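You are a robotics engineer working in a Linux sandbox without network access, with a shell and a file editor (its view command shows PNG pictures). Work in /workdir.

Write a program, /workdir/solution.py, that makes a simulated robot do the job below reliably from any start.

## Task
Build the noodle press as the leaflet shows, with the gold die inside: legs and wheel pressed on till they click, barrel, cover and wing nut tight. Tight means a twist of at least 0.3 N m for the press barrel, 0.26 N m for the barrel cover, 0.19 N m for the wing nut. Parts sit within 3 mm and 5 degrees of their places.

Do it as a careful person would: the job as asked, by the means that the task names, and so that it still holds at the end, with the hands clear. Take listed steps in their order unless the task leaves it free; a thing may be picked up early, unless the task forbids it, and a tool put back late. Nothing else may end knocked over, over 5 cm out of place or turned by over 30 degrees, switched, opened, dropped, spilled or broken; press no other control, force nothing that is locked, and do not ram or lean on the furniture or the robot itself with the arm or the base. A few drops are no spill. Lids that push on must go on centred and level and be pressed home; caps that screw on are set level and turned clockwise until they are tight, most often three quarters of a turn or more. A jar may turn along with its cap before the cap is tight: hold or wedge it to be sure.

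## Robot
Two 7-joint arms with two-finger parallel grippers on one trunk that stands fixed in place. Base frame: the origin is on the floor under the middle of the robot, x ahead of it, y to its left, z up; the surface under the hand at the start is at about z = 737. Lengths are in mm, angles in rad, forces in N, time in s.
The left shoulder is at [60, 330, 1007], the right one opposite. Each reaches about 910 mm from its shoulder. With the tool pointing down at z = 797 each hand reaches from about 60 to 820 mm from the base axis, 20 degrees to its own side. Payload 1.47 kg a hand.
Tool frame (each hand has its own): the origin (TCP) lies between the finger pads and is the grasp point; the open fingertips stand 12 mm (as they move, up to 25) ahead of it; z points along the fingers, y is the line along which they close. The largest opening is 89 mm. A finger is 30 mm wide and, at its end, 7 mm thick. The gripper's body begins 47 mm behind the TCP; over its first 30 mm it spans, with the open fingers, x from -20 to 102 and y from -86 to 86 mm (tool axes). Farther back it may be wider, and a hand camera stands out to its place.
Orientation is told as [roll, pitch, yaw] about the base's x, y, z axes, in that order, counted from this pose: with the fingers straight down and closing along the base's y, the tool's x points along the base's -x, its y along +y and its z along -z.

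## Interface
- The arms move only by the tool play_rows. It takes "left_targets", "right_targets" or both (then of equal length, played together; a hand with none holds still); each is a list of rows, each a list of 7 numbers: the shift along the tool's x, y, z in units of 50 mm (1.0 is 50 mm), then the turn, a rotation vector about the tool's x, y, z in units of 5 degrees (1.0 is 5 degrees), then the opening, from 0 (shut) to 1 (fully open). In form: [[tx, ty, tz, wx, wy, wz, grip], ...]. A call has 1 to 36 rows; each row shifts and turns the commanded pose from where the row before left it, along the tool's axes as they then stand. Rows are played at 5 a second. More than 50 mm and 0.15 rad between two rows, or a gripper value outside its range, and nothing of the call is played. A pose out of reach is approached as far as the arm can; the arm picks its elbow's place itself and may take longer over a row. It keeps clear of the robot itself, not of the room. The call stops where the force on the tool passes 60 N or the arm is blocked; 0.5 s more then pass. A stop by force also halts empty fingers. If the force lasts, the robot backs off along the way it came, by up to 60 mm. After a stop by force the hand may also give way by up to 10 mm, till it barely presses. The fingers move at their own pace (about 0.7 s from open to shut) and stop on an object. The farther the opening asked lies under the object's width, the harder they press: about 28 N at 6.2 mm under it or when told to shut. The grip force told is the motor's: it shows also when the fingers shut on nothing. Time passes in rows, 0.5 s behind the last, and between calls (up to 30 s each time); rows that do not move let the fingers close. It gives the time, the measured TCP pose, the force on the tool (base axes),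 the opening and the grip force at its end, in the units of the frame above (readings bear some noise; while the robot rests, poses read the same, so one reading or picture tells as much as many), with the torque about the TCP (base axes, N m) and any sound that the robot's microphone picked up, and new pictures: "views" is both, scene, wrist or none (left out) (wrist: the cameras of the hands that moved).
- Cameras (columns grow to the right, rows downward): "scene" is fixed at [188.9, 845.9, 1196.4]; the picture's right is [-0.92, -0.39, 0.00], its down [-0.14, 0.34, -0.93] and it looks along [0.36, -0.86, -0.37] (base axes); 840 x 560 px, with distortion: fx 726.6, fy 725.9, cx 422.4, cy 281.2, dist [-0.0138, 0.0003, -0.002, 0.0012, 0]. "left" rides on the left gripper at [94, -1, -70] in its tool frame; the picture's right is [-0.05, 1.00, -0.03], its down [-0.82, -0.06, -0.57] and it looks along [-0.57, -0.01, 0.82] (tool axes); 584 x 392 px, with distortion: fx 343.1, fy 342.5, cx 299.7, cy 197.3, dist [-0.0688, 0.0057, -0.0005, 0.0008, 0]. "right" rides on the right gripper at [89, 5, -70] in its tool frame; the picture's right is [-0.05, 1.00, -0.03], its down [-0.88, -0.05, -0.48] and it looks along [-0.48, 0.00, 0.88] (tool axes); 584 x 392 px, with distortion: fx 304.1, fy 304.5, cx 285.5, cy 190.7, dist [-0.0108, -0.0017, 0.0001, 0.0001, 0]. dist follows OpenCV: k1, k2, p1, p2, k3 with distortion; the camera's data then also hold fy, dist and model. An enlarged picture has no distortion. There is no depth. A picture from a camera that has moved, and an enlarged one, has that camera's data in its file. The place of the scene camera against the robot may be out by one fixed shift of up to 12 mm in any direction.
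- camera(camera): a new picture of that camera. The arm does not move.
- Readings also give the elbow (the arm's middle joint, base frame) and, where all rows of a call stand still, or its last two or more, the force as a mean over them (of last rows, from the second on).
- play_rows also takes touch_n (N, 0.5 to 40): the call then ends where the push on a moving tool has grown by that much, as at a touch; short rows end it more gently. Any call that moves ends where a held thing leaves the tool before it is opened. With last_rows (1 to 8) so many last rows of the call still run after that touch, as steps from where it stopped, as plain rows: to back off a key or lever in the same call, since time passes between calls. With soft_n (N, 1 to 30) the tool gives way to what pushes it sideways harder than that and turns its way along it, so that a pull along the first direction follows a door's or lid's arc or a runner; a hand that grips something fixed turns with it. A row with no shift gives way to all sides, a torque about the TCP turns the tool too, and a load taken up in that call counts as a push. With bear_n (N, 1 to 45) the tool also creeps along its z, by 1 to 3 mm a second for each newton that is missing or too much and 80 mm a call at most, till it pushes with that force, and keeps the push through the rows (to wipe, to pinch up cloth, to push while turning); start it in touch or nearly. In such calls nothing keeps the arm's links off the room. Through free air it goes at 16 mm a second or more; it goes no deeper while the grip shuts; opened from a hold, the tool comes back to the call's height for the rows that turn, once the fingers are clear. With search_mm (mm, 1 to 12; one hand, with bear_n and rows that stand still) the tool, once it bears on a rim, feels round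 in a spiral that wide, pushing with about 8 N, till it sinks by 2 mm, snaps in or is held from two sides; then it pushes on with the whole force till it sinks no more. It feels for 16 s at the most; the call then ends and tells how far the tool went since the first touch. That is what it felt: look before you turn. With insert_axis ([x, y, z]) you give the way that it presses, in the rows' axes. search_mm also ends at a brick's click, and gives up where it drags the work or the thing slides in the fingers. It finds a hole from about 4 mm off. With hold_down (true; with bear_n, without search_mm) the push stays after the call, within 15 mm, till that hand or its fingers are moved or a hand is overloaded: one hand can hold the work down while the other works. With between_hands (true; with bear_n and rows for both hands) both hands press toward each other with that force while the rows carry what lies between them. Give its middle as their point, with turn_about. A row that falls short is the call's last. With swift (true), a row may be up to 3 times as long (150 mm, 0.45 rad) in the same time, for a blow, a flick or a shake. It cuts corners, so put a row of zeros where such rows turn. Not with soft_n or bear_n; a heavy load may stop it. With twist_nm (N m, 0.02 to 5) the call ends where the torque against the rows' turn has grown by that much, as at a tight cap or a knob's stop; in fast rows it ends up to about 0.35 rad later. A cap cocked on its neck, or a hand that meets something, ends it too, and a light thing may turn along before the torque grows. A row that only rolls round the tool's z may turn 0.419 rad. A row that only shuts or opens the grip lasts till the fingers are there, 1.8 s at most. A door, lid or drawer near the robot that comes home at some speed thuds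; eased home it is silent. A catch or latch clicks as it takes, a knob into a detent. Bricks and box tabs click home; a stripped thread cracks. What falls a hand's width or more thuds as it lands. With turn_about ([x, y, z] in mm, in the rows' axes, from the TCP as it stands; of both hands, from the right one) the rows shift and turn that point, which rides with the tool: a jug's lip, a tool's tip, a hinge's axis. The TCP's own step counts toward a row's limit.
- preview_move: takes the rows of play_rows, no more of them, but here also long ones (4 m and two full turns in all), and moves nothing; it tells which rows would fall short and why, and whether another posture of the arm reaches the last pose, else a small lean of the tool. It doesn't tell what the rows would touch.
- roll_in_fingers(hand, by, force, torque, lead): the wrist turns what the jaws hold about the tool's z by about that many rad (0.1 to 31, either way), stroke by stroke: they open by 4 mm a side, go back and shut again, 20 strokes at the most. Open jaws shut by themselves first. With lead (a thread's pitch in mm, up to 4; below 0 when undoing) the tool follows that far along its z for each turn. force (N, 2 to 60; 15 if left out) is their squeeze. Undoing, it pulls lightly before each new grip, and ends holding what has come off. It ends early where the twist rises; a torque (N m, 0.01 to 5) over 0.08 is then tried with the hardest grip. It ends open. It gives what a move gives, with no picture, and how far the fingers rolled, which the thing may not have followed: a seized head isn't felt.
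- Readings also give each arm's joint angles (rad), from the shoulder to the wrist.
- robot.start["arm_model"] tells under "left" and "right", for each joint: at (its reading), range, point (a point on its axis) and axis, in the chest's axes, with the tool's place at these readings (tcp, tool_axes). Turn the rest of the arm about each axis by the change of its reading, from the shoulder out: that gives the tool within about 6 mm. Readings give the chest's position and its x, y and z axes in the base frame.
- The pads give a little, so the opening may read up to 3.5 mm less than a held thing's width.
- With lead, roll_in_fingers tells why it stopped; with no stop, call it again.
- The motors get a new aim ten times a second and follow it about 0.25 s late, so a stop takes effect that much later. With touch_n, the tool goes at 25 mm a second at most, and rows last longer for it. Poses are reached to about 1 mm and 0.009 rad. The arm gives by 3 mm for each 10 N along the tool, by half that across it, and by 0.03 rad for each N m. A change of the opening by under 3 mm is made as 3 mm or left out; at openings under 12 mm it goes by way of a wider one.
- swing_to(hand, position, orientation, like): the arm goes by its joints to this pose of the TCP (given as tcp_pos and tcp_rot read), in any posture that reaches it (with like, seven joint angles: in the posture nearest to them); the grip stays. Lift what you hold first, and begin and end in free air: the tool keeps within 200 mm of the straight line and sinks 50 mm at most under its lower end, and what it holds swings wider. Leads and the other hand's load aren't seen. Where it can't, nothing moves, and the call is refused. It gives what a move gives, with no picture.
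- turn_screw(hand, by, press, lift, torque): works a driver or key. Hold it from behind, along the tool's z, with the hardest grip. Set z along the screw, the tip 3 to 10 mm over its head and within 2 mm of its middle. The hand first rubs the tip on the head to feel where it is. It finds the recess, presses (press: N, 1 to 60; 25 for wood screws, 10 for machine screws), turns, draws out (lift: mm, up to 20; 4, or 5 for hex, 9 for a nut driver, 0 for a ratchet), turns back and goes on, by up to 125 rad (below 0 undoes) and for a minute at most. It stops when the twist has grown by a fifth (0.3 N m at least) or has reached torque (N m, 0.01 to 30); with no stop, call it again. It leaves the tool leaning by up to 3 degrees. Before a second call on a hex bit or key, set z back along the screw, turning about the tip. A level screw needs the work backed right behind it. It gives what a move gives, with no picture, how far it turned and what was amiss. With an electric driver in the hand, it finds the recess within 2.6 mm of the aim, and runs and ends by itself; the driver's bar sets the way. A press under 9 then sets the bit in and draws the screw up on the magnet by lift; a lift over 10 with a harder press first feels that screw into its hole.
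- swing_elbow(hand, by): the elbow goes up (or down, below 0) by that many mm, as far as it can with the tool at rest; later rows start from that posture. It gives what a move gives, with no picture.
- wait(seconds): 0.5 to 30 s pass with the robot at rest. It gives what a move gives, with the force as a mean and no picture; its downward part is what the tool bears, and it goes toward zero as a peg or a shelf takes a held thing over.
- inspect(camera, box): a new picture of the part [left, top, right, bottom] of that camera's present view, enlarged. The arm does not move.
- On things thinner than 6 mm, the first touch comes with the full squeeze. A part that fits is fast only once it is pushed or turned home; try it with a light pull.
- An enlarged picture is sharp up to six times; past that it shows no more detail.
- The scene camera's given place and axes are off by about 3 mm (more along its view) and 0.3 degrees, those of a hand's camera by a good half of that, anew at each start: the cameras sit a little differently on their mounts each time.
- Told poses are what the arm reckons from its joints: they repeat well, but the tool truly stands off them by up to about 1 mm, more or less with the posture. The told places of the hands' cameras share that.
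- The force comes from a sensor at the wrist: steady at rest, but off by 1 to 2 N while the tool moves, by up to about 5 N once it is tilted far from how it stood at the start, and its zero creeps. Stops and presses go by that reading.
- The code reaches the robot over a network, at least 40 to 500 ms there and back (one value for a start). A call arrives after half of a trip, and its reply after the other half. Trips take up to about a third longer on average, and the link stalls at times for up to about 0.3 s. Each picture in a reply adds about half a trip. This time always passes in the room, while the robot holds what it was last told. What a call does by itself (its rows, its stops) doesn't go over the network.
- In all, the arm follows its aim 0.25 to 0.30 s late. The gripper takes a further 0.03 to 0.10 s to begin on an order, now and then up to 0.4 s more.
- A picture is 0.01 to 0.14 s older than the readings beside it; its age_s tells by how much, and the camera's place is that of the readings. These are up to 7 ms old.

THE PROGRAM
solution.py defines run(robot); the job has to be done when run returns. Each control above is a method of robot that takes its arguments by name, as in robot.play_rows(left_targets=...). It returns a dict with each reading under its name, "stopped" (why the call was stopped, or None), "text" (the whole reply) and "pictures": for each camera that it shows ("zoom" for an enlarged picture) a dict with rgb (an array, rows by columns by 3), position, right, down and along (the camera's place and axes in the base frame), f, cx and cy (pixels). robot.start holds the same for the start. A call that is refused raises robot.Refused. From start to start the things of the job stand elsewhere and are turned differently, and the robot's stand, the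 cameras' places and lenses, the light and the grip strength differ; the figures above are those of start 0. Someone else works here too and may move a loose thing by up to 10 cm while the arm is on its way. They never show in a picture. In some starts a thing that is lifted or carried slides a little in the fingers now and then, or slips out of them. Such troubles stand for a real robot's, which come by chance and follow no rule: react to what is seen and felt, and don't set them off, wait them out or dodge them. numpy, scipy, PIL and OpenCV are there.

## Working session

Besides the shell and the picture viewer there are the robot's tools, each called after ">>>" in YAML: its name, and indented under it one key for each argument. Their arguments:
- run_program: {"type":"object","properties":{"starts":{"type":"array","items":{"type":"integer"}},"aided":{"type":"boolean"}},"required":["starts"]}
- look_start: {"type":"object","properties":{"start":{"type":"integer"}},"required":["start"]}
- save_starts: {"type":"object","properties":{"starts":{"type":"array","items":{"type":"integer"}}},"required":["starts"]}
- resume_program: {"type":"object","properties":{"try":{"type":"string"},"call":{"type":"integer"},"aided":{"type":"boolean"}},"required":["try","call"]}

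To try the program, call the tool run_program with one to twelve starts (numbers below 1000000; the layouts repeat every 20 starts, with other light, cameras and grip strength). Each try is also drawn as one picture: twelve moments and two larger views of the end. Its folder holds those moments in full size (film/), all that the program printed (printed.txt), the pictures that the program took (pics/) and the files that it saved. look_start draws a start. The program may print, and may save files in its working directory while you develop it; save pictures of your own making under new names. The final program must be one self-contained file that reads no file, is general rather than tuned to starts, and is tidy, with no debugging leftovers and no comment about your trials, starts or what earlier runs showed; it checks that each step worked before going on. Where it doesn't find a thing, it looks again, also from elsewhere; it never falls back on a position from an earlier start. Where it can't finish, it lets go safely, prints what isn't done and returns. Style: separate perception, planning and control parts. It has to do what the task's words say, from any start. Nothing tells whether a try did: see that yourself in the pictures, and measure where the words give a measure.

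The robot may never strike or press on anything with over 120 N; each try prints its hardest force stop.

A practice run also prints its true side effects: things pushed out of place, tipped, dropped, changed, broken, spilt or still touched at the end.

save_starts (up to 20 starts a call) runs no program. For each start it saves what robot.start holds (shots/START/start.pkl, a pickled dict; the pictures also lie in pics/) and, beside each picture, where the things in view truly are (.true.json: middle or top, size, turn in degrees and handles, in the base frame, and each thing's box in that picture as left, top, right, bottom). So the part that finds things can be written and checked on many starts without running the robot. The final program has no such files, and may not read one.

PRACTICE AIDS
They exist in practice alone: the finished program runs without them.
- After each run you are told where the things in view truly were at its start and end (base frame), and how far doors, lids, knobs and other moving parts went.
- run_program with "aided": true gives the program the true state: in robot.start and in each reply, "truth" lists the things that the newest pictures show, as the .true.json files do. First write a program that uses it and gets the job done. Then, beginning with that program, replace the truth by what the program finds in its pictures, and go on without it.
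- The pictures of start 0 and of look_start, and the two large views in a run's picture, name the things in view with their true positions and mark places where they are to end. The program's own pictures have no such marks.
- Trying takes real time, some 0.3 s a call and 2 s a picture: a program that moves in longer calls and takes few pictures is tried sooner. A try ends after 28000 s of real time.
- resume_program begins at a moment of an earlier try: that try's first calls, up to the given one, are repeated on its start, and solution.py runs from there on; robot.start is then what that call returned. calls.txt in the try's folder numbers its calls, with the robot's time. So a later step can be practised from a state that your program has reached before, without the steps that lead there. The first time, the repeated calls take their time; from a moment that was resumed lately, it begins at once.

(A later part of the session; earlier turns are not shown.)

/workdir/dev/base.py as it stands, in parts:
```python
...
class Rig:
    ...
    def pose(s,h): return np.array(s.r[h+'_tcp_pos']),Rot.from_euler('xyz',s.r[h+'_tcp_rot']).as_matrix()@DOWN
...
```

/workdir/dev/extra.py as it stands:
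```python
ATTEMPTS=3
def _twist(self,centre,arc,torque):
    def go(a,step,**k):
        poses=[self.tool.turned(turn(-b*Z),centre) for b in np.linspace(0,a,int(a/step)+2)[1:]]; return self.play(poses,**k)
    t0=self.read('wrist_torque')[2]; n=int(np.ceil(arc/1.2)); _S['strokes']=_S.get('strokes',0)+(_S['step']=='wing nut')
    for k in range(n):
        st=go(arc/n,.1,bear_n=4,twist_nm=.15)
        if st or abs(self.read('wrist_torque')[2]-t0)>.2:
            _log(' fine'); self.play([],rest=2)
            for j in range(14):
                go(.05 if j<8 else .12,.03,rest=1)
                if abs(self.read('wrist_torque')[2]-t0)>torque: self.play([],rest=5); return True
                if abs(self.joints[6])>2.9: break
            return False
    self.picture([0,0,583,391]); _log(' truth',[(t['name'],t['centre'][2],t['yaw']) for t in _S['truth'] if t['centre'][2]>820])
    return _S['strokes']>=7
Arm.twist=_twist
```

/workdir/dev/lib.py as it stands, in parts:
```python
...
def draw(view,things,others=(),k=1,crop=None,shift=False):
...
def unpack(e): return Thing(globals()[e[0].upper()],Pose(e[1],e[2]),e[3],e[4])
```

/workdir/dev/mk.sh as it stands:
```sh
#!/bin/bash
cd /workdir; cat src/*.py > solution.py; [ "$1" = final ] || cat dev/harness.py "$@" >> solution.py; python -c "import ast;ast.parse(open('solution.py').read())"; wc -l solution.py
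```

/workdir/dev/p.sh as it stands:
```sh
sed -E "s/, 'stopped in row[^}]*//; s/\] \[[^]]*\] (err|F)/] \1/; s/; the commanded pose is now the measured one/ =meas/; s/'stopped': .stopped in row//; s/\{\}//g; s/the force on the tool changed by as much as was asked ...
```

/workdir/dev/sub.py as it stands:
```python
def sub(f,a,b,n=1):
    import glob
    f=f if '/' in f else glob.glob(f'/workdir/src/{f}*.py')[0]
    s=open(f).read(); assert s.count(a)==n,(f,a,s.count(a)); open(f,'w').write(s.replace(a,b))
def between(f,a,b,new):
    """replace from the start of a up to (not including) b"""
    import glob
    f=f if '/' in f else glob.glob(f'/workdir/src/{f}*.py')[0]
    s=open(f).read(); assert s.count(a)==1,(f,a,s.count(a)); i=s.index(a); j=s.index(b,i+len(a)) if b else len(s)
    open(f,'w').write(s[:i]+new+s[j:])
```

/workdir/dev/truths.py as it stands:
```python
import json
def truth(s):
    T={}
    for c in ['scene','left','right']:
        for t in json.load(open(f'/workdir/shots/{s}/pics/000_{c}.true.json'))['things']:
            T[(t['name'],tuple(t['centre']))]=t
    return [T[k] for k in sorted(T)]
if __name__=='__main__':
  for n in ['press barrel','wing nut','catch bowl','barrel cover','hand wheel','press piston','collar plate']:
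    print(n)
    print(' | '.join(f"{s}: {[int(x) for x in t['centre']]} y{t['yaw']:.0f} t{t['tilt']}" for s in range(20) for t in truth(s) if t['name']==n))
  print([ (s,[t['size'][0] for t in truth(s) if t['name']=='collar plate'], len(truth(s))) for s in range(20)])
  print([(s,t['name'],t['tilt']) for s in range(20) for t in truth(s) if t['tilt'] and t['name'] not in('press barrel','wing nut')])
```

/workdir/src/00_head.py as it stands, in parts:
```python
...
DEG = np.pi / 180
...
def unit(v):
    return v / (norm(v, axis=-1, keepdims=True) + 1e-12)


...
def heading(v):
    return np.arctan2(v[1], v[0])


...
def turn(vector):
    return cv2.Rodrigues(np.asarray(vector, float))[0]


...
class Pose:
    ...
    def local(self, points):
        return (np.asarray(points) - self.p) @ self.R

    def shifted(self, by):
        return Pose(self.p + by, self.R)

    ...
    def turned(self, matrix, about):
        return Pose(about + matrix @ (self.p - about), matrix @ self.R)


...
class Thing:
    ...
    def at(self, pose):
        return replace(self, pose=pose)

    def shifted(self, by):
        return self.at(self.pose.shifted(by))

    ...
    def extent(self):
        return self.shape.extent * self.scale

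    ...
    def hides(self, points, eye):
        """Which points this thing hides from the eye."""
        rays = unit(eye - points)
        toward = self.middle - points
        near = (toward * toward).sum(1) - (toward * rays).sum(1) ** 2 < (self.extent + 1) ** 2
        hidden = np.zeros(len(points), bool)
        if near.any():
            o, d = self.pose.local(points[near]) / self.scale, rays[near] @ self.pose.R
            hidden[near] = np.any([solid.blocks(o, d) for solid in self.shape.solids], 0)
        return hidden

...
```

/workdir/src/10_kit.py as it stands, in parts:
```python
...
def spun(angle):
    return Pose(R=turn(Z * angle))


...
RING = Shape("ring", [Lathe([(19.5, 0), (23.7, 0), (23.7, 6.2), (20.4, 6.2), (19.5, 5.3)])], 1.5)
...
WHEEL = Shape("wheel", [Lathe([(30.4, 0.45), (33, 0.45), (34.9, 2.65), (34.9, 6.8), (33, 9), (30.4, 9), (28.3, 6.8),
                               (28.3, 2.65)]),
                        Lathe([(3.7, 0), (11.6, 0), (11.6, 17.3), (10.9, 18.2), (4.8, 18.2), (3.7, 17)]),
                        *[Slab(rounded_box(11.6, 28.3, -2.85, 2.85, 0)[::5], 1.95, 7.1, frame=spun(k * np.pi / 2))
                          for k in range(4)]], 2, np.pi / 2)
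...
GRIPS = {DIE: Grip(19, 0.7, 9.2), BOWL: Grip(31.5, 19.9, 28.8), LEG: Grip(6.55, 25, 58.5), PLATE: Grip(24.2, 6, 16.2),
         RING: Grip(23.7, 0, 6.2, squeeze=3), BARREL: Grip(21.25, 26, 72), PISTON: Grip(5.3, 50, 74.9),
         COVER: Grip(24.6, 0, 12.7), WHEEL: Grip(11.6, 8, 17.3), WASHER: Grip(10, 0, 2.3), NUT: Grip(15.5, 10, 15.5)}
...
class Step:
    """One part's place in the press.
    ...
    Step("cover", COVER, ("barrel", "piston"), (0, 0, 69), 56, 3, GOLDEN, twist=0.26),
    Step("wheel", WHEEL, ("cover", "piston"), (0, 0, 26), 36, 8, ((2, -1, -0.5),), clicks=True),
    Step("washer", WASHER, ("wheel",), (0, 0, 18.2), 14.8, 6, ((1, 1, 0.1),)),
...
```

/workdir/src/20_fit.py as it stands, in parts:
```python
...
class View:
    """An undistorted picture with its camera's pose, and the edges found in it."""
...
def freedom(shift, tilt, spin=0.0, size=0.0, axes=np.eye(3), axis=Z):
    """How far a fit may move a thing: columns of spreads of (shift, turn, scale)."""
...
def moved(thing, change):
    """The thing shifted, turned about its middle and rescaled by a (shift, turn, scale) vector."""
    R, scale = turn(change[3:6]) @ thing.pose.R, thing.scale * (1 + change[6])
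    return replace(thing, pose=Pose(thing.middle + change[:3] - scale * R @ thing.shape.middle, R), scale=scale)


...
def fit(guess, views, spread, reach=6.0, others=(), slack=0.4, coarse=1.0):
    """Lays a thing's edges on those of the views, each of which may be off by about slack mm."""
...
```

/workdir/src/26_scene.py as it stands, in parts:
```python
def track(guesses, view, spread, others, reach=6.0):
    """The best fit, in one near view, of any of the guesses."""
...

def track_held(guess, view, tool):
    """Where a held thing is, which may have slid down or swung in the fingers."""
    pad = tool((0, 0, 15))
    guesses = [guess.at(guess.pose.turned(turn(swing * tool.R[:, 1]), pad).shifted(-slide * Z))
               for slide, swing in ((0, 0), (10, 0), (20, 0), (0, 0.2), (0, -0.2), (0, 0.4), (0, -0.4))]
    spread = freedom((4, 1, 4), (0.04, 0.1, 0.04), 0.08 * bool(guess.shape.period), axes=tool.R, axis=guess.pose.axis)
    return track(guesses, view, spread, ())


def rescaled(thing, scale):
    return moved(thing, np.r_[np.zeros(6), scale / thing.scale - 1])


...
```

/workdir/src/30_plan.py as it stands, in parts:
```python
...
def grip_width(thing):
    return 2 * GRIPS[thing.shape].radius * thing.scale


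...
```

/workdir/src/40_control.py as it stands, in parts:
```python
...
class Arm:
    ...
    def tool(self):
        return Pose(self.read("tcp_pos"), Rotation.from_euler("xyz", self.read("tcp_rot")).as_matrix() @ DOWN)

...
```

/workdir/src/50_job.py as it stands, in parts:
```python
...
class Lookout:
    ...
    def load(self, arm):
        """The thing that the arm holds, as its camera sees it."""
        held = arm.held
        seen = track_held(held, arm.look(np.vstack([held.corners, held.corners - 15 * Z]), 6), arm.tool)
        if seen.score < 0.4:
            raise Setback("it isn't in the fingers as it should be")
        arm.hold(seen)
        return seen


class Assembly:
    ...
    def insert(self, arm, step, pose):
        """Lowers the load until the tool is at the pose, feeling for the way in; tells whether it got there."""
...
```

View /workdir/start0/pics/000_scene.png

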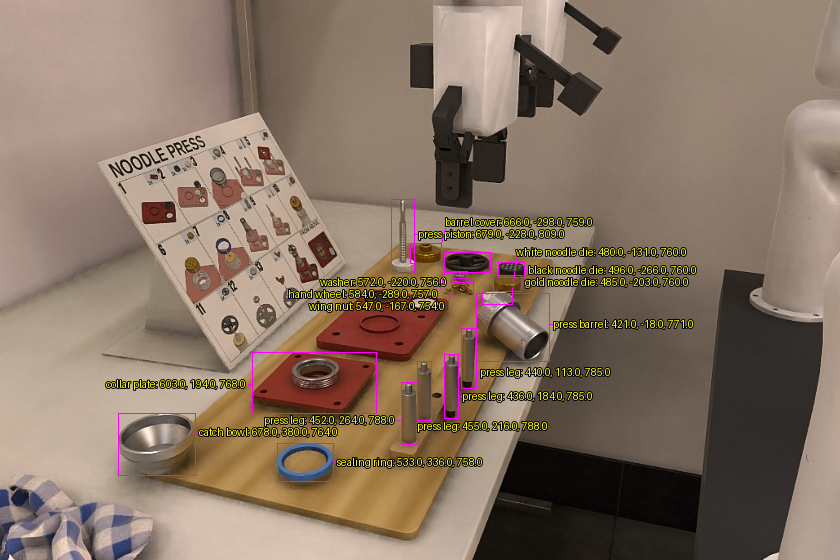

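```bash
cd /workdir; grep -E 'touch_n=(10|20|32|25|40)|heard' runs/014_start9/log.txt | sed -e 's/"right joints.*//; s/ q \[[^]]*\]//; s/the force on the tool changed by as much as was asked//' | cut -c1-330; grep -v '^  \.' runs/014_start9/log.txt | sed -n 1,90p | cut -c1-150
```

```text
  . 144 195.3 play r 6 touch_n=10 [596.5 -239.5 808.2] [-0.005 -0.013 2.576] F [0.2 -0.4 0.2] T [0.06 0.01 -0.02] w 15.6 28.1 {'stopped': "stopped in row 6 (right hand): ; the commanded pose now lies on the row's line, as far along as the tool got", 
  . 145 197.8 play r 9 touch_n=20 [596.6 -239.5 808.2] [-0.004 -0.013 2.576] F [-0.2 -0.5 1.0] T [0.04 0.03 -0.03] w 15.6 28.8 {'stopped': "stopped in row 9 (right hand): ; the commanded pose now lies on the row's line, as far along as the tool got", 
  . 146 201.1 play r 12 touch_n=32 [597.1 -239.6 804.5] [-0.002 -0.009 2.576] F [3.0 0.0 -3.6] T [0.02 0.03 -0.03] w 15.6 27.9 {'stopped': "stopped in row 12 (right hand): ; the commanded pose now lies on the row's line, as far along as the tool got", 
  . 172 236.9 play r 6 touch_n=10 [603.1 -142.8 809.2] [-0.005 -0.010 -2.668] F [0.3 -0.2 0.2] T [0.02 0.04 -0.02] w 15.6 27.7 {'stopped': "stopped in row 6 (right hand): ; the commanded pose now lies on the row's line, as far along as the tool got", 
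  . 173 239.6 play r 9 touch_n=20 [603.4 -142.4 809.1] [-0.005 -0.009 -2.668] F [-0.3 -0.5 1.3] T [0.02 0.05 -0.03] w 15.6 28.0 {'stopped': "stopped in row 9 (right hand): ; the commanded pose now lies on the row's line, as far along as the tool got", 
  . 174 243.2 play r 12 touch_n=32 [602.4 -142.7 807.5] [-0.002 -0.007 -2.669] F [0.0 -0.7 1.1] T [0.05 0.04 -0.03] w 15.6 28.2 {'stopped': "stopped in row 12 (right hand): ; the commanded pose now lies on the row's line, as far along as the tool got", 
  . 201 291.0 play r 6 touch_n=10 [501.7 -234.3 808.2] [-0.012 -0.016 -2.667] F [0.0 -0.3 0.4] T [0.04 0.02 -0.03] w 16.1 28.0 {'stopped': "stopped in row 6 (right hand): ; the commanded pose now lies on the row's line, as far along as the tool got", 
  . 202 293.4 play r 9 touch_n=20 [501.7 -234.3 808.2] [-0.012 -0.014 -2.667] F [0.6 -0.4 0.8] T [0.04 -0.02 -0.02] w 16.1 27.5 {'stopped': "stopped in row 9 (right hand): ; the commanded pose now lies on the row's line, as far along as the tool got", 
  . 203 296.5 play r 12 touch_n=32 [501.1 -234.3 806.6] [-0.005 -0.016 -2.663] F [0.6 -0.8 0.7] T [0.02 -0.05 -0.02] w 16.1 28.0 {'stopped': "stopped in row 12 (right hand): ; the commanded pose now lies on the row's line, as far along as the tool got", 
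  . 228 340.6 play r 6 touch_n=10 [506.9 -139.1 808.6] [0.003 -0.017 2.569] F [-0.7 -0.7 0.9] T [0.04 0.00 -0.03] w 15.6 27.9 {'stopped': "stopped in row 5 (right hand): ; the commanded pose now lies on the row's line, as far along as the tool got", 
  . 229 342.8 play r 9 touch_n=20 [507.0 -139.0 808.6] [0.003 -0.017 2.569] F [-1.0 -1.2 1.5] T [0.04 0.05 -0.03] w 15.6 28.1 {'stopped': "stopped in row 8 (right hand): ; the commanded pose now lies on the row's line, as far along as the tool got", 
  . 230 346.0 play r 12 touch_n=32 [506.4 -138.9 807.3] [0.004 -0.018 2.571] F [-3.0 -1.5 2.2] T [0.04 0.02 -0.01] w 15.6 27.0 {'stopped': "stopped in row 12 (right hand): ; the commanded pose now lies on the row's line, as far along as the tool got", 
 identify base [550.3 -188.3 755.2] 1.1947 [('black die', 0.75), ('white die', 0.73), ('bowl', 0.72), ('leg 1', 0.76), ('leg 2', 0.69), ('leg 3', 0.69
 track 54 base 0.75 [548.0 -213.5 749.9] t0.0 moved [-1.0 -0.2 -0.7]
 gauge [549.4 -188.4 754.9] 1.1921
== black die mount call 57 clock 53.5 real 61
 recognise [59, 61] black die 0.92 [396.6 -480.5 756.5] t0.4 err[-1.4 0.5 1.5] T0 guess [397.0 -479.6 756.3] [-0.19 0.36 -0.56]
 plan right cost 6.9 lean -8 x 0 bite 0.5 arc 0
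 track 63 black die 0.90 [396.8 -480.1 756.1] t0.2 err[-1.2 0.9 1.1] T0 moved [0.2 0.3 -0.4]
 track 69 black die 0.87 [581.3 -285.2 798.6] t0.5 err[-1.7 0.8 -0.4] T1 moved [-0.3 0.1 -1.1]
 track 70 base 0.68 [548.6 -214.1 750.4] t0.0 moved [0.4 -0.7 0.0]
 insert to [583.4 -284.6 783.4]
 inserted True off [0.7 0.2 0.7]
 track 79 base 0.71 [548.5 -214.2 750.5] t0.0 moved [-0.1 -0.1 0.1]
 track 80 black die 0.86 [581.2 -285.6 761.8] t0.3 err[-1.8 0.4 0.8] T0 moved [0.4 0.6 0.9]
 seated True [0.4 0.6 0.9]
== white die mount call 80 clock 89.5 real 99
 recognise [82, 84] white die 0.93 [403.8 -331.4 756.7] t0.4 err[-1.2 0.6 1.7] T0 guess [404.5 -330.8 756.4] [-0.18 0.32 0.55]
 plan right cost 7.9 lean -8 x 0 bite 0.5 arc 0
 track 86 white die 0.92 [403.6 -331.2 756.2] t0.2 err[-1.4 0.8 1.2] T0 moved [-0.1 0.2 -0.5]
 track 92 white die 0.87 [508.9 -283.2 797.7] t0.2 err[-1.1 0.8 -0.3] T0 moved [-0.4 0.4 -0.8]
 track 93 base 0.73 [548.3 -213.8 750.4] t0.0 moved [-0.1 0.4 -0.1]
 insert to [512.5 -280.7 784.1]
 inserted True off [0.2 0.3 0.4]
 track 102 base 0.73 [547.9 -213.7 750.6] t0.0 moved [-0.4 0.1 0.3]
 track 103 white die 0.91 [509.4 -282.1 762.1] t0.2 err[-1.6 0.9 1.1] T0 moved [0.3 0.3 1.0]
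 seated True [0.3 0.3 1.0]
== bowl mount call 103 clock 123.8 real 138
 recognise [106, 108] bowl 0.84 [404.3 149.2 760.7] t0.1 err[0.3 0.2 1.7] T0 guess [404.2 149.4 759.9] [-0.06 0.05 -0.01]
 plan right cost 1.2 lean -0 x 0 bite 9.0 arc 0
 track 111 bowl 0.88 [402.8 148.7 759.8] t0.2 err[-1.2 -0.3 0.8] T0 moved [-1.5 -0.5 -0.8]
 track 117 bowl 0.89 [547.5 -188.5 809.7] t0.6 err[-1.5 0.5 -0.3] T0 moved [-0.4 0.5 -0.9]
 track 118 base 0.67 [548.4 -213.6 750.1] t0.0 moved [0.5 0.1 -0.6]
 insert to [550.3 -188.9 793.0]
 inserted True off [0.3 -0.0 0.9]
 track 124 base 0.74 [548.0 -213.4 750.2] t0.0 moved [-0.4 0.2 0.1]
 track 125 bowl 0.87 [549.8 -189.4 773.7] t0.3 err[-1.2 0.6 0.7] T0 moved [0.6 -1.0 1.4]
 seated True [0.6 -1.0 1.4]
== leg 1 mount call 125 clock 163.7 real 180
 recognise [127, 129] leg 1 0.82 [416.4 -67.5 785.5] t0.3 err[-1.6 0.5 0.5] T0 guess [416.9 -67.1 785.2] [0.06 -0.06 -0.27]
 plan right cost 1.9 lean 0 x -0 bite 14.0 arc 0
 track 131 leg 1 0.84 [416.4 -67.5 786.3] t0.6 err[-1.6 0.5 1.3] T0 moved [0.0 0.0 0.8]
 track 137 leg 1 0.84 [594.9 -236.9 828.1] t0.8 err[-1.1 1.1 0.1] T1 moved [-0.9 1.1 -2.0]
 track 138 base 0.73 [549.0 -213.4 750.7] t0.0 moved [0.9 0.1 0.5]
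 insert to [596.2 -239.3 807.1]
 inserted True off [1.1 -0.5 -2.6]
 track 151 base 0.71 [549.0 -213.2 750.8] t0.0 moved [0.1 0.1 0.1]
 track 152 leg 1 0.91 [596.6 -238.6 786.4] t0.7 err[-0.4 0.4 1.4] T0 moved [1.0 -0.5 1.9]
 seated True [1.0 -0.5 1.9]
== leg 2 mount call 152 clock 205.9 real 239
 recognise [154, 156] leg 2 0.83 [418.4 -18.0 785.4] t0.3 err[-1.6 -0.0 0.4] T0 guess [418.7 -17.7 785.1] [0.04 -0.02 -0.23]
 plan right cost 1.4 lean 0 x -0 bite 14.0 arc 0
 track 158 leg 2 0.86 [419.1 -17.3 786.0] t0.1 err[-0.9 0.7 1.0] T0 moved [0.7 0.7 0.7]
 track 164 leg 2 0.86 [597.7 -144.6 826.5] t0.5 err[-2.3 0.4 -0.5] T0 moved [-2.0 -0.2 -1.7]
 track 165 base 0.77 [548.5 -213.9 749.9] t0.0 moved [-0.5 -0.7 -0.9]
 insert to [602.4 -142.9 807.4]
 inserted True off [0.3 0.3 0.1]
 track 177 base 0.80 [548.6 -213.9 749.5] t0.0 moved [0.1 -0.0 -0.4]
 track 178 leg 2 0.88 [600.9 -142.9 785.9] t0.6 err[-1.1 1.1 0.9] T0 moved [1.2 0.7 2.7]
 seated True [1.2 0.7 2.7]
== leg 3 mount call 178 clock 246.3 real 298
 recognise [181, 183] leg 3 0.80 [422.8 31.8 786.5] t0.3 err[-0.2 -0.2 1.5] T0 guess [421.7 31.8 784.5] [0.05 -0.05 -0.23]
 plan right cost 1.9 lean -0 x -0 bite 14.0 arc 0
 track 187 leg 3 0.85 [421.5 32.4 786.5] t0.4 err[-1.5 0.4 1.5] T0 moved [-1.3 0.6 0.0]
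 track 193 leg 3 0.81 [499.8 -234.2 826.4] t0.8 err[-2.2 -0.2 -0.6] T1 moved [-1.3 -0.4 -2.2]
 track 194 base 0.69 [548.1 -213.8 750.0] t0.0 moved [-0.5 0.1 0.4]
 insert to [500.6 -234.0 806.5]
 inserted True off [0.5 -0.6 0.1]
 track 206 base 0.66 [547.8 -213.8 749.9] t0.0 moved [-0.3 -0.1 -0.1]
 track 207 leg 3 0.87 [500.3 -234.1 785.8] t0.6 err[-1.7 0.9 0.8] T0 moved [1.2 0.1 2.2]
 seated True [1.2 0.1 2.2]
== leg 4 mount call 207 clock 299.6 real 371
 recognise [210, 212] leg 4 0.82 [425.7 81.6 786.5] t0.2 err[0.7 -0.4 1.5] T0 guess [424.8 81.9 785.5] [0.04 -0.01 -0.25]
 plan right cost 1.5 lean 0 x -0 bite 14.0 arc 0
 track 215 leg 4 0.87 [424.4 81.9 786.4] t0.5 err[-0.6 -0.1 1.4] T0 moved [-1.3 0.4 -0.1]
 track 221 leg 4 0.83 [501.9 -137.9 827.9] t1.0 err[-2.1 1.1 -1.1] T1 moved [-1.1 1.0 -2.4]
 track 222 base 0.83 [548.2 -212.9 749.9] t0.0 moved [0.4 0.9 -0.0]
 insert to [505.2 -139.0 807.2]
 inserted True off [0.4 -0.2 0.1]
 track 234 base 0.85 [548.3 -212.7 749.9] t0.0 moved [0.1 0.3 0.0]
 track 235 leg 4 0.91 [505.6 -138.4 786.2] t0.7 err[-1.4 0.6 1.2] T0 moved [1.3 -0.7 2.5]
 seated True [1.3 -0.7 2.5]
== collar plate mount call 235 clock 349.9 real 439
 recognise [238, 240] collar plate 0.81 [567.0 13.3 764.2] t0.0 err[0.0 0.3 1.2] T0 guess [565.8 13.7 763.5] [0.52 0.44 -0.38]
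 plan right cost 1.7 lean 0 x 0 bite 3.5 arc 0
 track 244 plate 0.79 [565.3 13.3 763.6] t0.1 err[-1.7 0.3 0.6] T0 moved [-1.7 -0.1 -0.6]
 track 250 plate 0.77 [550.2 -187.4 867.9] t0.5 err[-1.8 0.6 -0.1] T1 moved [-0.0 0.4 -0.2]
 track 251 base 0.78 [548.9 -213.6 750.7] t0.0 moved [0.6 -0.9 0.8]
 insert to [550.1 -189.1 846.7]
 inserted True off [0.1 0.4 0.6]
 track 260 base 0.80 [548.6 -213.3 750.7] t0.0 moved [-0.3 0.2 -0.0]
 track 261 plate 0.74 [549.4 -188.1 825.0] t0.5 err[-2.6 0.9 -0.0] T0 moved [-0.4 0.2 0.3]
```

```bash
cd /workdir; cat dev/mont.py; cat >> dev/lib.py <<'E'
def events(run):
    f=open(glob.glob(f'/workdir/runs/{run}*/events.pkl')[0],'rb'); E=[]
    while True:
        try: E.append(pickle.load(f))
        except EOFError: return E
def eview(run,v):
    rgb=cv2.imread(glob.glob(f'/workdir/runs/{run}*/pics/{v["id"]:03d}_zoom.png')[0])[...,::-1].copy()
    w=View(dict(rgb=rgb,f=v['f'],cx=v['c'][0],cy=v['c'][1]),Pose(*v['cam']),[unpack(f) for f in v['fingers']]); w.id=v['id']; return w
E
cat > dev/a.py <<'E'
from lib import *
E=events('014'); ims=[]
for e in E:
    if e['kind'] in('track','recognise') and e['views'][0]['id'] in (292,298,310,312):
        v=eview('014',e['views'][0]); t=unpack(e['thing'] or e['guess']); ims.append(draw(v,[t],k=2,crop=500))
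cv2.imwrite('pics/a.png',np.vstack([np.hstack(ims[:2]),np.hstack(ims[2:])])[...,::-1])
E
python dev/a.py
```

```text
import pickle,cv2,numpy as np,json
def mont(ims,cols,path,scale=1):
    ims=[cv2.resize(i,None,fx=scale,fy=scale,interpolation=cv2.INTER_AREA if scale<1 else cv2.INTER_CUBIC) for i in ims]
    h=max(i.shape[0] for i in ims); w=max(i.shape[1] for i in ims)
    rows=(len(ims)+cols-1)//cols
    M=np.zeros((rows*h,cols*w,3),np.uint8)
    for k,i in enumerate(ims):
        M[k//cols*h:k//cols*h+i.shape[0],k%cols*w:k%cols*w+i.shape[1]]=i
    cv2.imwrite(path,M[...,::-1])
if __name__=='__main__':
    D=[pickle.load(open(f'shots/{s}/start.pkl','rb')) for s in range(20)]
    mont([cv2.putText(d['pictures']['scene']['rgb'].copy(),str(s),(10,50),0,2,(255,255,0),3) for s,d in enumerate(D)],4,'pics/m_scene.png',0.55)
    for s in range(20):
        T={}
        for c in ['scene','left','right']:
            for t in json.load(open(f'shots/{s}/pics/000_{c}.true.json'))['things']:
                T[(t['name'],tuple(t['centre']))]=t
        print(s, D[s]['left_tcp_pos'],D[s]['right_tcp_pos'],D[s]['pictures']['scene']['position'],[D[s]['pictures'][c]['f'] for c in ['scene','left','right']])
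        if s<4:
          for k in sorted(T): t=T[k]; print('   ',t['name'],t['centre'],t['size'],t['yaw'],t['tilt'],t['foot_top_z'],[x for x in t if x not in('name','centre','size','yaw','tilt','foot_top_z','box')])Traceback (most recent call last):
  File "/workdir/dev/a.py", line 5, in <module>
    v=eview('014',e['views'][0]); t=unpack(e['thing'] or e['guess']); ims.append(draw(v,[t],k=2,crop=500))
  File "/workdir/dev/lib.py", line 100, in eview
    rgb=cv2.imread(glob.glob(f'/workdir/runs/{run}*/pics/{v["id"]:03d}_zoom.png')[0])[...,::-1].copy()
                   ~~~~~~~~~~~~~~~~~~~~~~~~~~~~~~~~~~~~~~~~~~~~~~~~~~~~~~~~~~~~~~^^^
IndexError: list index out of range
```

View /workdir/pics/a.png

```text
The path /workdir/pics/a.png does not exist. Please provide a valid path.
```

```bash
cd /workdir; ls runs/014_start9/pics | tr '\n' ' ' | cut -c1-3000; echo; du -sh runs/014_start9/*; sed -n 285,300p runs/014_start9/calls.txt | cut -c1-200; df -h /workdir | tail -1; grep -E 'heard' runs/014_start9/log.txt | sed -e 's/play.*heard/ heard/' | cut -c1-100
```

```text
000_left.json 000_left.png 000_right.json 000_right.png 000_scene.json 000_scene.png 001_zoom.json 001_zoom.png 002_zoom.json 002_zoom.png 007_zoom.json 007_zoom.png 008_zoom.json 008_zoom.png 009_zoom.json 009_zoom.png 010_zoom.json 010_zoom.png 011_zoom.json 011_zoom.png 012_zoom.json 012_zoom.png 013_zoom.json 013_zoom.png 014_zoom.json 014_zoom.png 015_zoom.json 015_zoom.png 016_zoom.json 016_zoom.png 017_zoom.json 017_zoom.png 021_zoom.json 021_zoom.png 022_zoom.json 022_zoom.png 023_zoom.json 023_zoom.png 024_zoom.json 024_zoom.png 025_zoom.json 025_zoom.png 026_zoom.json 026_zoom.png 027_zoom.json 027_zoom.png 028_zoom.json 028_zoom.png 029_zoom.json 029_zoom.png 034_zoom.json 034_zoom.png 035_zoom.json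 035_zoom.png 036_zoom.json 036_zoom.png 037_zoom.json 037_zoom.png 038_zoom.json 038_zoom.png 039_zoom.json 039_zoom.png 040_zoom.json 040_zoom.png 041_zoom.json 041_zoom.png 042_zoom.json 042_zoom.png 043_zoom.json 043_zoom.png 044_zoom.json 044_zoom.png 048_zoom.json 048_zoom.png 049_zoom.json 049_zoom.png 050_zoom.json 050_zoom.png 051_zoom.json 051_zoom.png 052_zoom.json 052_zoom.png 053_zoom.json 053_zoom.png 054_zoom.json 054_zoom.png 055_zoom.json 055_zoom.png 056_zoom.json 056_zoom.png 059_zoom.json 059_zoom.png 065_zoom.json 065_zoom.png 068_zoom.json 068_zoom.png 071_zoom.json 071_zoom.png 079_zoom.json 079_zoom.png 080_zoom.json 080_zoom.png 090_zoom.json 090_zoom.png 092_zoom.json 092_zoom.png 094_zoom.json 094_zoom.png 097_zoom.json 097_zoom.png 100_zoom.json 100_zoom.png 107_zoom.json 107_zoom.png 108_zoom.json 108_zoom.png 119_zoom.json 119_zoom.png 120_zoom.json 120_zoom.png 124_zoom.json 124_zoom.png 126_zoom.json 126_zoom.png 130_zoom.json 130_zoom.png 138_zoom.json 138_zoom.png 139_zoom.json 139_zoom.png 145_zoom.json 145_zoom.png 146_zoom.json 146_zoom.png 149_zoom.json 149_zoom.png 151_zoom.json 151_zoom.png 154_zoom.json 154_zoom.png 161_zoom.json 161_zoom.png 162_zoom.json 162_zoom.png 176_zoom.json 176_zoom.png 177_zoom.json 177_zoom.png 180_zoom.json 180_zoom.png 182_zoom.json 182_zoom.png 184_zoom.json 184_zoom.png 191_zoom.json 191_zoom.png 192_zoom.json 192_zoom.png 206_zoom.json 206_zoom.png 207_zoom.json 207_zoom.png 210_zoom.json 210_zoom.png 212_zoom.json 212_zoom.png 217_zoom.json 217_zoom.png 224_zoom.json 224_zoom.png 225_zoom.json 225_zoom.png 238_zoom.json 238_zoom.png 239_zoom.json 239_zoom.png 242_zoom.json 242_zoom.png 244_zoom.json 244_zoom.png 248_zoom.json 248_zoom.png 254_zoom.json 254_zoom.png 255_zoom.json 255_zoom.png 269_zoom.json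 269_zoom.png 270_zoom.json 270_zoom.png 273_zoom.json 273_zoom.png 275_zoom.json 275_zoom.png 280_zoom.json 280_zoom.png 286_zoom.json 286_zoom.png 287_zoom.json 287_zoom.png 297_zoom.json 297_zoom.png 298_zoom.json 298_zoom.png 300_zoom.json 300_zoom.png 302_zoom.json 302_zoom.png 304_zoom.json 304_zoom.png 311_zoom.json 311_zoom.png 312_zoom.json 312_zoom.png 321_zoom.json 321_zoom.png 322_zoom.json 322_zoom.png 326_zoom.json 326_zoom.png 328_zoom.json 328_zoom.png

12K	runs/014_start9/calls.txt
636K	runs/014_start9/events.pkl
2.9M	runs/014_start9/film
1.4M	runs/014_start9/film.png
68K	runs/014_start9/log.txt
57M	runs/014_start9/pics
4.0K	runs/014_start9/printed.txt
92K	runs/014_start9/solution.py
285 435.4 s play_rows
286 439.7 s play_rows
287 439.8 s inspect
288 443.4 s play_rows
289 443.5 s inspect
290 448.0 s play_rows
291 453.0 s play_rows
292 453.1 s inspect
293 454.2 s play_rows
294 456.9 s play_rows
295 458.7 s play_rows
296 460.3 s play_rows
297 465.8 s play_rows
298 465.9 s inspect
299 466.2 s inspect
300 466.5 s inspect
/dev/vda        252G  2.5G   79G   4% /
  . 146 201.1  heard': 'snap', 'stopped in row 12 (right hand)': "the force on the tool changed by a
  . 174 243.2  heard': 'snap', 'stopped in row 12 (right hand)': "the force on the tool changed by a
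  . 203 296.5  heard': 'snap', 'stopped in row 12 (right hand)': "the force on the tool changed by a
  . 230 346.0  heard': 'snap', 'stopped in row 12 (right hand)': "the force on the tool changed by a
```

```bash
cd /workdir; python - <<'E'
import sys; sys.path.insert(0,'dev')
from sub import *
between('/workdir/dev/lib.py','def eview(run,v):',None,'''_PM={}
def eview(run,v):
    d=glob.glob(f'/workdir/runs/{run}' if 'start' in run else f'/workdir/runs/{run}*')[0]
    if d not in _PM:
        ids=[int(l.split()[0]) for l in open(d+'/calls.txt') if 'inspect' in l]
        fs=sorted(glob.glob(d+'/pics/*_zoom.png'),key=lambda f:int(os.path.basename(f).split('_')[0])); _PM[d]=dict(zip(ids,fs))
    rgb=cv2.imread(_PM[d][v['id']])[...,::-1].copy()
    w=View(dict(rgb=rgb,f=v['f'],cx=v['c'][0],cy=v['c'][1]),Pose(*v['cam']),[unpack(f) for f in v['fingers']]); w.id=v['id']; return w
''')
sub('/workdir/dev/lib.py',"glob.glob(f'/workdir/runs/{run}*/events.pkl')[0]","glob.glob(f'/workdir/runs/{run}'+('' if 'start' in run else '*')+'/events.pkl')[0]")
E
python dev/a.py; ls runs/014_start9/pics/*zoom.png | wc -l; grep -c inspect runs/014_start9/calls.txt
```

```text
207
207
```

View /workdir/pics/a.png

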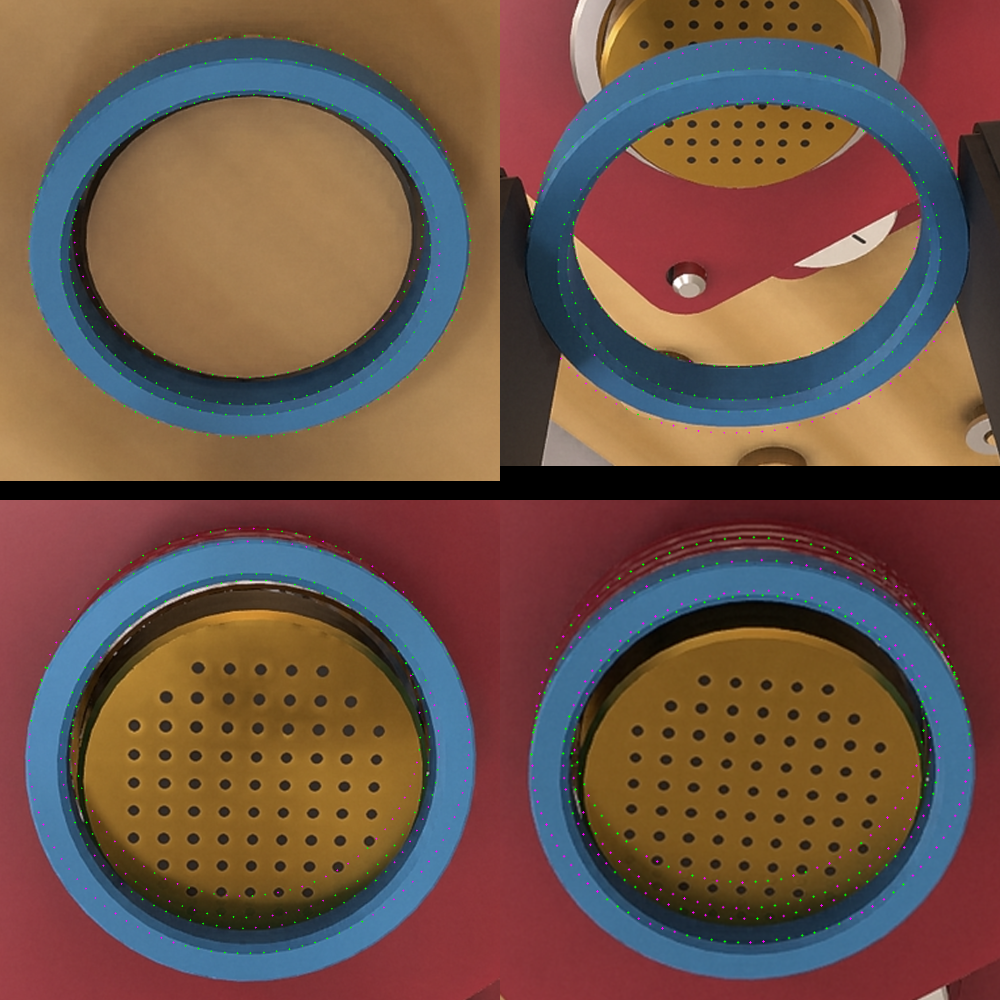

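```bash
cd /workdir; export OMP_NUM_THREADS=1 OPENBLAS_NUM_THREADS=1; cd dev; python - <<'E'
from sub import *
sub('00',"return self.shape.extent * self.scale","return self.shape.extent * np.max(self.scale)")
sub('00',"o, d = self.pose.local(points[near]) / self.scale, rays[near] @ self.pose.R","o, d = self.pose.local(points[near]) / self.scale, unit(rays[near] @ self.pose.R / self.scale)")
sub('20',"thing.middle + change[:3] - scale * R @ thing.shape.middle","thing.middle + change[:3] - R @ (scale * thing.shape.middle)")
E
cd ..; cat > dev/a.py <<'E'
from lib import *
E=events('014'); ims=[]
for e in E:
    if e['kind'] in('track','recognise') and e['views'][0]['id']==298:
        v=eview('014',e['views'][0]); g=unpack(e['guess']); tool=v.fingers[0].pose
        g=g.at(g.pose@spun(heading(tool.R[:,0]@g.pose.R)))
        for ey in (0.03,.04,.05,.06):
          for ex in (0,.01,.02,.03,.04,.05):
            t=fit(replace(g,scale=g.scale*np.array([1+ex,1-ey,1])),[v],e['spread'],6,slack=.02); print(ex,ey,'%.2f'%t.score,t.middle-g.middle,'%.1f'%(t.tilt/DEG))
        print(54.1/(2*23.7*g.scale))
E
python dev/a.py
```

```text
0 0.03 0.68 [-0.45 -0.39 -1.84] 5.5
0.01 0.03 0.71 [-0.63 -0.62 -1.96] 5.6
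0.02 0.03 0.72 [-0.67 -0.69 -1.98] 5.0
0.03 0.03 0.72 [-0.74 -0.79 -2.02] 4.5
0.04 0.03 0.73 [-0.8  -0.87 -2.06] 4.0
0.05 0.03 0.72 [-0.83 -0.93 -2.06] 3.6
0 0.04 0.70 [-0.19  0.03 -1.2 ] 5.5
0.01 0.04 0.71 [-0.24 -0.05 -1.23] 5.0
0.02 0.04 0.72 [-0.3  -0.14 -1.27] 4.5
0.03 0.04 0.72 [-0.36 -0.23 -1.31] 4.0
0.04 0.04 0.71 [-0.42 -0.33 -1.36] 3.7
0.05 0.04 0.71 [-0.47 -0.45 -1.44] 3.3
0 0.05 0.70 [ 0.23  0.61 -0.49] 4.7
0.01 0.05 0.71 [ 0.14  0.5  -0.51] 4.5
0.02 0.05 0.71 [ 0.06  0.37 -0.6 ] 4.0
0.03 0.05 0.71 [-0.02  0.23 -0.69] 3.6
0.04 0.05 0.71 [-0.06  0.16 -0.73] 3.3
0.05 0.05 0.71 [-0.1   0.11 -0.74] 3.0
0 0.06 0.70 [0.56 1.11 0.18] 4.2
0.01 0.06 0.70 [0.49 1.   0.13] 3.9
0.02 0.06 0.70 [0.4  0.86 0.05] 3.5
0.03 0.06 0.70 [0.41 0.83 0.06] 3.2
0.04 0.06 0.70 [0.37 0.79 0.06] 3.0
0.05 0.06 0.69 [0.37 0.76 0.06] 2.7
0.9574162623714602
```

```bash
cd /workdir/dev; python - <<'E'
from sub import *
between('26','def track_held(guess, view, tool):','def rescaled','''def track_held(guess, view, tool, opening):
    """Where a held thing is, which may have slid down or swung in the fingers. The ring is squeezed oval there."""
    if guess.shape is RING:
        squash = 1 - opening / grip_width(guess)
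        oval = replace(guess, pose=guess.pose @ spun(heading(tool.R[:, 0] @ guess.pose.R)),
                       scale=guess.scale * np.array([1 + squash, 1 - squash, 1]))
        return replace(track([oval], view, freedom((3, 0.3, 0.3), 0, axes=tool.R), ()), scale=guess.scale)
    pad = tool((0, 0, 15))
    guesses = [guess.at(guess.pose.turned(turn(swing * tool.R[:, 1]), pad).shifted(-slide * Z))
               for slide, swing in ((0, 0), (10, 0), (20, 0), (0, 0.2), (0, -0.2), (0, 0.4), (0, -0.4))]
    spread = freedom((4, 1, 4), (0.04, 0.1, 0.04), 0.08 * bool(guess.shape.period), axes=tool.R, axis=guess.pose.axis)
    return track(guesses, view, spread, ())


''')
sub('50',"6), arm.tool)\n","6), arm.tool, arm.opening)\n")
sub('10',"squeeze=3)","squeeze=2.3)")
sub('10','Step("wheel", WHEEL, ("cover", "piston"), (0, 0, 26), 36, 8,','Step("wheel", WHEEL, ("cover", "piston"), (0, 0, 28.9), 33, 7,')
E
cd ..; dev/mk.sh dev/extra.py; python - <<'E'
import pickle,numpy as np
B=pickle.load(open('/workdir/dev/bases.pkl','rb'))
for k,v in B.items(): print(k,[np.round(x,2).tolist() if np.size(x)<4 else round(float(np.degrees(np.arctan2(x[1,0],x[0,0])))) for x in v])
E
```

```text
1862 solution.py
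0 [[599.65, 19.68, 759.53], -86, 1.14]
1 [[588.87, -198.49, 754.48], -94, 1.11]
2 [[520.53, -50.67, 769.35], -94, 1.17]
3 [[596.9, -113.33, 774.82], -86, 1.15]
4 [[611.49, -95.55, 753.4], -95, 1.16]
5 [[658.47, 38.43, 755.08], -88, 1.16]
6 [[597.92, -147.49, 771.07], -94, 1.11]
7 [[539.2, 18.15, 763.43], -83, 1.16]
8 [[595.02, -93.33, 754.11], -85, 1.11]
9 [[548.15, -189.05, 753.71], -93, 1.19]
10 [[687.3, -53.65, 758.25], -87, 1.17]
11 [[557.75, -55.78, 753.85], -84, 1.12]
12 [[592.8, -127.03, 769.71], -87, 1.18]
13 [[502.63, -70.6, 767.7], -87, 1.14]
14 [[584.42, 59.75, 752.53], -84, 1.11]
15 [[545.38, -105.55, 764.95], -88, 1.16]
16 [[581.81, -151.15, 759.17], -90, 1.19]
17 [[529.85, 6.7, 750.25], -88, 1.17]
18 [[511.23, 3.35, 754.78], -93, 1.12]
19 [[627.72, -100.7, 755.66], -94, 1.15]
```

>>> run_program:
  starts: [22,27,29,31]
  aided: true

```text
start 22: the program ran to its end; ended at 1181 s after 633 calls; force stops 0; side effects: none; picture: runs/015_start22/film.png
truly, at the start (base frame, mm): catch bowl middle [658.0, 296.0, 776.0], turned -119.0 degrees; collar plate middle [568.0, 144.0, 780.0], turned -3.0 degrees; gold noodle die middle [369.0, -250.0, 772.0], turned 169.0 degrees; sealing ring middle [495.0, 279.0, 770.0], turned -94.0 degrees; press piston middle [553.0, -317.0, 822.0], turned 71.0 degrees; washer middle [455.0, -292.0, 768.0], turned -82.0 degrees; white noodle die middle [374.0, -188.0, 772.0], turned -94.0 degrees; black noodle die middle [363.0, -335.0, 772.0], turned -94.0 degrees; press leg middle [376.0, 216.0, 798.0], turned -41.0 degrees; press leg middle [399.0, 168.0, 801.0], turned 93.0 degrees; press leg middle [395.0, 120.0, 801.0], turned -137.0 degrees; press leg middle [392.0, 71.0, 801.0],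 turned 74.0 degrees; press barrel middle [551.0, -252.0, 802.0], turned -10.0 degrees; barrel cover middle [562.0, -417.0, 771.0], turned -142.0 degrees; hand wheel middle [451.0, -370.0, 769.0], turned 94.0 degrees; wing nut middle [447.0, -245.0, 766.0], turned 15.0 degrees
truly, at the end (base frame, mm): catch bowl middle [521.0, -51.0, 790.0], turned -152.0 degrees; collar plate middle [521.0, -52.0, 841.0], turned -5.0 degrees; gold noodle die middle [520.0, -52.0, 853.0], turned -159.0 degrees; sealing ring middle [520.0, -53.0, 855.0], turned -138.0 degrees; press piston middle [521.0, -53.0, 922.0], turned 67.0 degrees; washer middle [521.0, -53.0, 970.0], turned -56.0 degrees; white noodle die middle [478.0, -143.0, 778.0], turned -39.0 degrees; black noodle die middle [549.0, -148.0, 778.0], turned -134.0 degrees; press leg middle [564.0, -102.0, 801.0], turned -174.0 degrees; press leg middle [477.0, -1.0, 801.0], turned 159.0 degrees; press leg middle [571.0, -8.0, 801.0], turned -162.0 degrees; press leg middle [471.0, -95.0, 801.0], turned 72.0 degrees; press barrel middle [521.0, -52.0, 882.0], turned -23.0 degrees; barrel cover middle [521.0, -52.0, 927.0], turned -79.0 degrees; hand wheel middle [521.0, -53.0, 958.0], turned 106.0 degrees; wing nut middle [521.0, -53.0, 986.0], turned -80.0 degrees
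clock 1181.2 real 2577 calls 633 []

start 27: the program ran to its end; ended at 1058 s after 588 calls; force stops 0; side effects: none; picture: runs/015_start27/film.png
truly, at the start (base frame, mm): catch bowl middle [572.0, 352.0, 767.0], turned 168.0 degrees; collar plate middle [526.0, 208.0, 771.0], turned 102.0 degrees; gold noodle die middle [427.0, -216.0, 763.0], turned -83.0 degrees; sealing ring middle [451.0, 339.0, 761.0], turned -83.0 degrees; press piston middle [647.0, -238.0, 813.0], turned -72.0 degrees; washer middle [518.0, -230.0, 758.0], turned 98.0 degrees; white noodle die middle [419.0, -143.0, 763.0], turned -83.0 degrees; black noodle die middle [436.0, -289.0, 763.0], turned -83.0 degrees; press leg middle [371.0, 260.0, 792.0], turned 52.0 degrees; press leg middle [377.0, 212.0, 792.0], turned -45.0 degrees; press leg middle [353.0, 164.0, 789.0], turned 115.0 degrees; press leg middle [364.0, 114.0, 789.0], turned -119.0 degrees; press barrel middle [624.0, -177.0, 792.0], turned -15.0 degrees; barrel cover middle [640.0, -345.0, 762.0], turned -114.0 degrees; hand wheel middle [511.0, -316.0, 760.0], turned -9.0 degrees; wing nut middle [391.0, 35.0, 757.0], turned -80.0 degrees
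truly, at the end (base frame, mm): catch bowl middle [538.0, 19.0, 780.0], turned 107.0 degrees; collar plate middle [538.0, 19.0, 832.0], turned 96.0 degrees; sealing ring middle [539.0, 19.0, 845.0], turned -84.0 degrees; press piston middle [538.0, 19.0, 913.0], turned -43.0 degrees; washer middle [538.0, 19.0, 960.0], turned 139.0 degrees; white noodle die middle [514.0, -79.0, 769.0], turned -38.0 degrees; press leg middle [497.0, -33.0, 792.0], turned 17.0 degrees; press leg middle [486.0, 60.0, 792.0], turned -123.0 degrees; press leg middle [590.0, -23.0, 792.0], turned 17.0 degrees; press leg middle [580.0, 71.0, 792.0], turned -110.0 degrees; press barrel middle [538.0, 19.0, 873.0], turned 85.0 degrees; barrel cover middle [538.0, 19.0, 917.0], turned 56.0 degrees; hand wheel middle [538.0, 19.0, 948.0], turned 29.0 degrees; wing nut middle [392.0, 26.0, 756.0], turned -63.0 degrees
Stopped at the wing nut: no hand can get at it. Not done: wing nut.
clock 1058.2 real 2288 calls 588 ['wing nut@569: the fingers missed it', 'wing nut@581: the fingers missed it', 'wing nut@586: no hand can get at it']

start 29: the program ran to its end; ended at 1119 s after 642 calls; force stops 0; side effects: none; picture: runs/015_start29/film.png
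truly, at the start (base frame, mm): catch bowl middle [404.0, 149.0, 759.0], turned 139.0 degrees; collar plate middle [567.0, 13.0, 763.0], turned 179.0 degrees; gold noodle die middle [408.0, -401.0, 755.0], turned -12.0 degrees; sealing ring middle [518.0, 147.0, 753.0], turned -93.0 degrees; press piston middle [592.0, -478.0, 806.0], turned 6.0 degrees; washer middle [490.0, -436.0, 751.0], turned 106.0 degrees; white noodle die middle [405.0, -332.0, 755.0], turned -93.0 degrees; black noodle die middle [398.0, -481.0, 755.0], turned -93.0 degrees; press leg middle [425.0, 82.0, 785.0], turned 36.0 degrees; press leg middle [422.0, 32.0, 785.0], turned -93.0 degrees; press leg middle [420.0, -18.0, 785.0], turned 118.0 degrees; press leg middle [418.0, -68.0, 785.0], turned 77.0 degrees; press barrel middle [573.0, -368.0, 785.0], turned 130.0 degrees; barrel cover middle [607.0, -540.0, 754.0], turned 90.0 degrees; hand wheel middle [502.0, -507.0, 752.0], turned 10.0 degrees; wing nut middle [393.0, -261.0, 749.0], turned 65.0 degrees
truly, at the end (base frame, mm): catch bowl middle [552.0, -190.0, 773.0], turned 82.0 degrees; collar plate middle [552.0, -190.0, 825.0], turned 176.0 degrees; sealing ring middle [552.0, -189.0, 839.0], turned -41.0 degrees; press piston middle [553.0, -190.0, 908.0], turned -42.0 degrees; washer middle [553.0, -190.0, 956.0], turned 118.0 degrees; white noodle die middle [512.0, -283.0, 761.0], turned -71.0 degrees; black noodle die middle [583.0, -287.0, 761.0], turned -22.0 degrees; press leg middle [507.0, -139.0, 785.0], turned -42.0 degrees; press leg middle [502.0, -235.0, 785.0], turned -133.0 degrees; press leg middle [602.0, -144.0, 785.0], turned 82.0 degrees; press leg middle [597.0, -240.0, 785.0], turned -19.0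 degrees; press barrel middle [552.0, -190.0, 867.0], turned 141.0 degrees; barrel cover middle [552.0, -190.0, 912.0], turned 133.0 degrees; hand wheel middle [553.0, -190.0, 944.0], turned 0.0 degrees; wing nut middle [553.0, -190.0, 971.0], turned 148.0 degrees
clock 1119.3 real 2796 calls 642 ['wing nut@556: the fingers missed it']

start 31: the program ran to its end; ended at 793 s after 376 calls; force stops 0; side effects: none; picture: runs/015_start31/film.png
truly, at the start (base frame, mm): catch bowl middle [643.0, 331.0, 754.0], turned 107.0 degrees; collar plate middle [555.0, 154.0, 762.0], turned 12.0 degrees; gold noodle die middle [447.0, -280.0, 755.0], turned -84.0 degrees; sealing ring middle [474.0, 252.0, 752.0], turned -84.0 degrees; press piston middle [619.0, -296.0, 802.0], turned 118.0 degrees; washer middle [534.0, -294.0, 750.0], turned 102.0 degrees; white noodle die middle [439.0, -210.0, 755.0], turned -84.0 degrees; black noodle die middle [455.0, -350.0, 755.0], turned -84.0 degrees; press leg middle [397.0, 178.0, 782.0], turned -84.0 degrees; press leg middle [402.0, 131.0, 782.0], turned 46.0 degrees; press leg middle [387.0, 72.0, 779.0], turned -8.0 degrees; press leg middle [412.0, 37.0, 782.0], turned -84.0 degrees; press barrel middle [611.0, -229.0, 770.0], turned 168.0 degrees; barrel cover middle [663.0, -392.0, 754.0], turned -136.0 degrees; hand wheel middle [547.0, -398.0, 752.0], turned 130.0 degrees; wing nut middle [356.0, -102.0, 739.0], turned -163.0 degrees
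truly, at the end (base frame, mm): catch bowl middle [555.0, -55.0, 771.0], turned 55.0 degrees; collar plate middle [555.0, -55.0, 821.0], turned 6.0 degrees; gold noodle die middle [555.0, -55.0, 832.0], turned -129.0 degrees; sealing ring middle [555.0, -55.0, 834.0], turned -174.0 degrees; press piston middle [619.0, -296.0, 802.0], turned 118.0 degrees; washer middle [534.0, -294.0, 750.0], turned 102.0 degrees; white noodle die middle [531.0, -148.0, 760.0], turned -57.0 degrees; black noodle die middle [598.0, -141.0, 760.0], turned -34.0 degrees; press leg middle [605.0, -96.0, 782.0], turned 161.0 degrees; press leg middle [515.0, -105.0, 782.0], turned 48.0 degrees; press leg middle [505.0, -16.0, 782.0], turned -89.0 degrees; press leg middle [595.0, -6.0, 782.0], turned -152.0 degrees; press barrel middle [607.0, -245.0, 769.0], turned -116.0 degrees; barrel cover middle [663.0, -391.0, 754.0], turned -136.0 degrees; hand wheel middle [548.0, -398.0, 752.0], turned 130.0 degrees; wing nut middle [356.0, -102.0, 739.0], turned -163.0 degrees
Stopped at the barrel: the collar plate is not where it was. Not done: barrel, piston, cover, wheel, washer, wing nut.
clock 792.7 real 899 calls 376 ['barrel@335: the collar plate is not where it was', 'barrel@353: the collar plate is not where it was', 'barrel@372: the collar plate is not where it was']
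```

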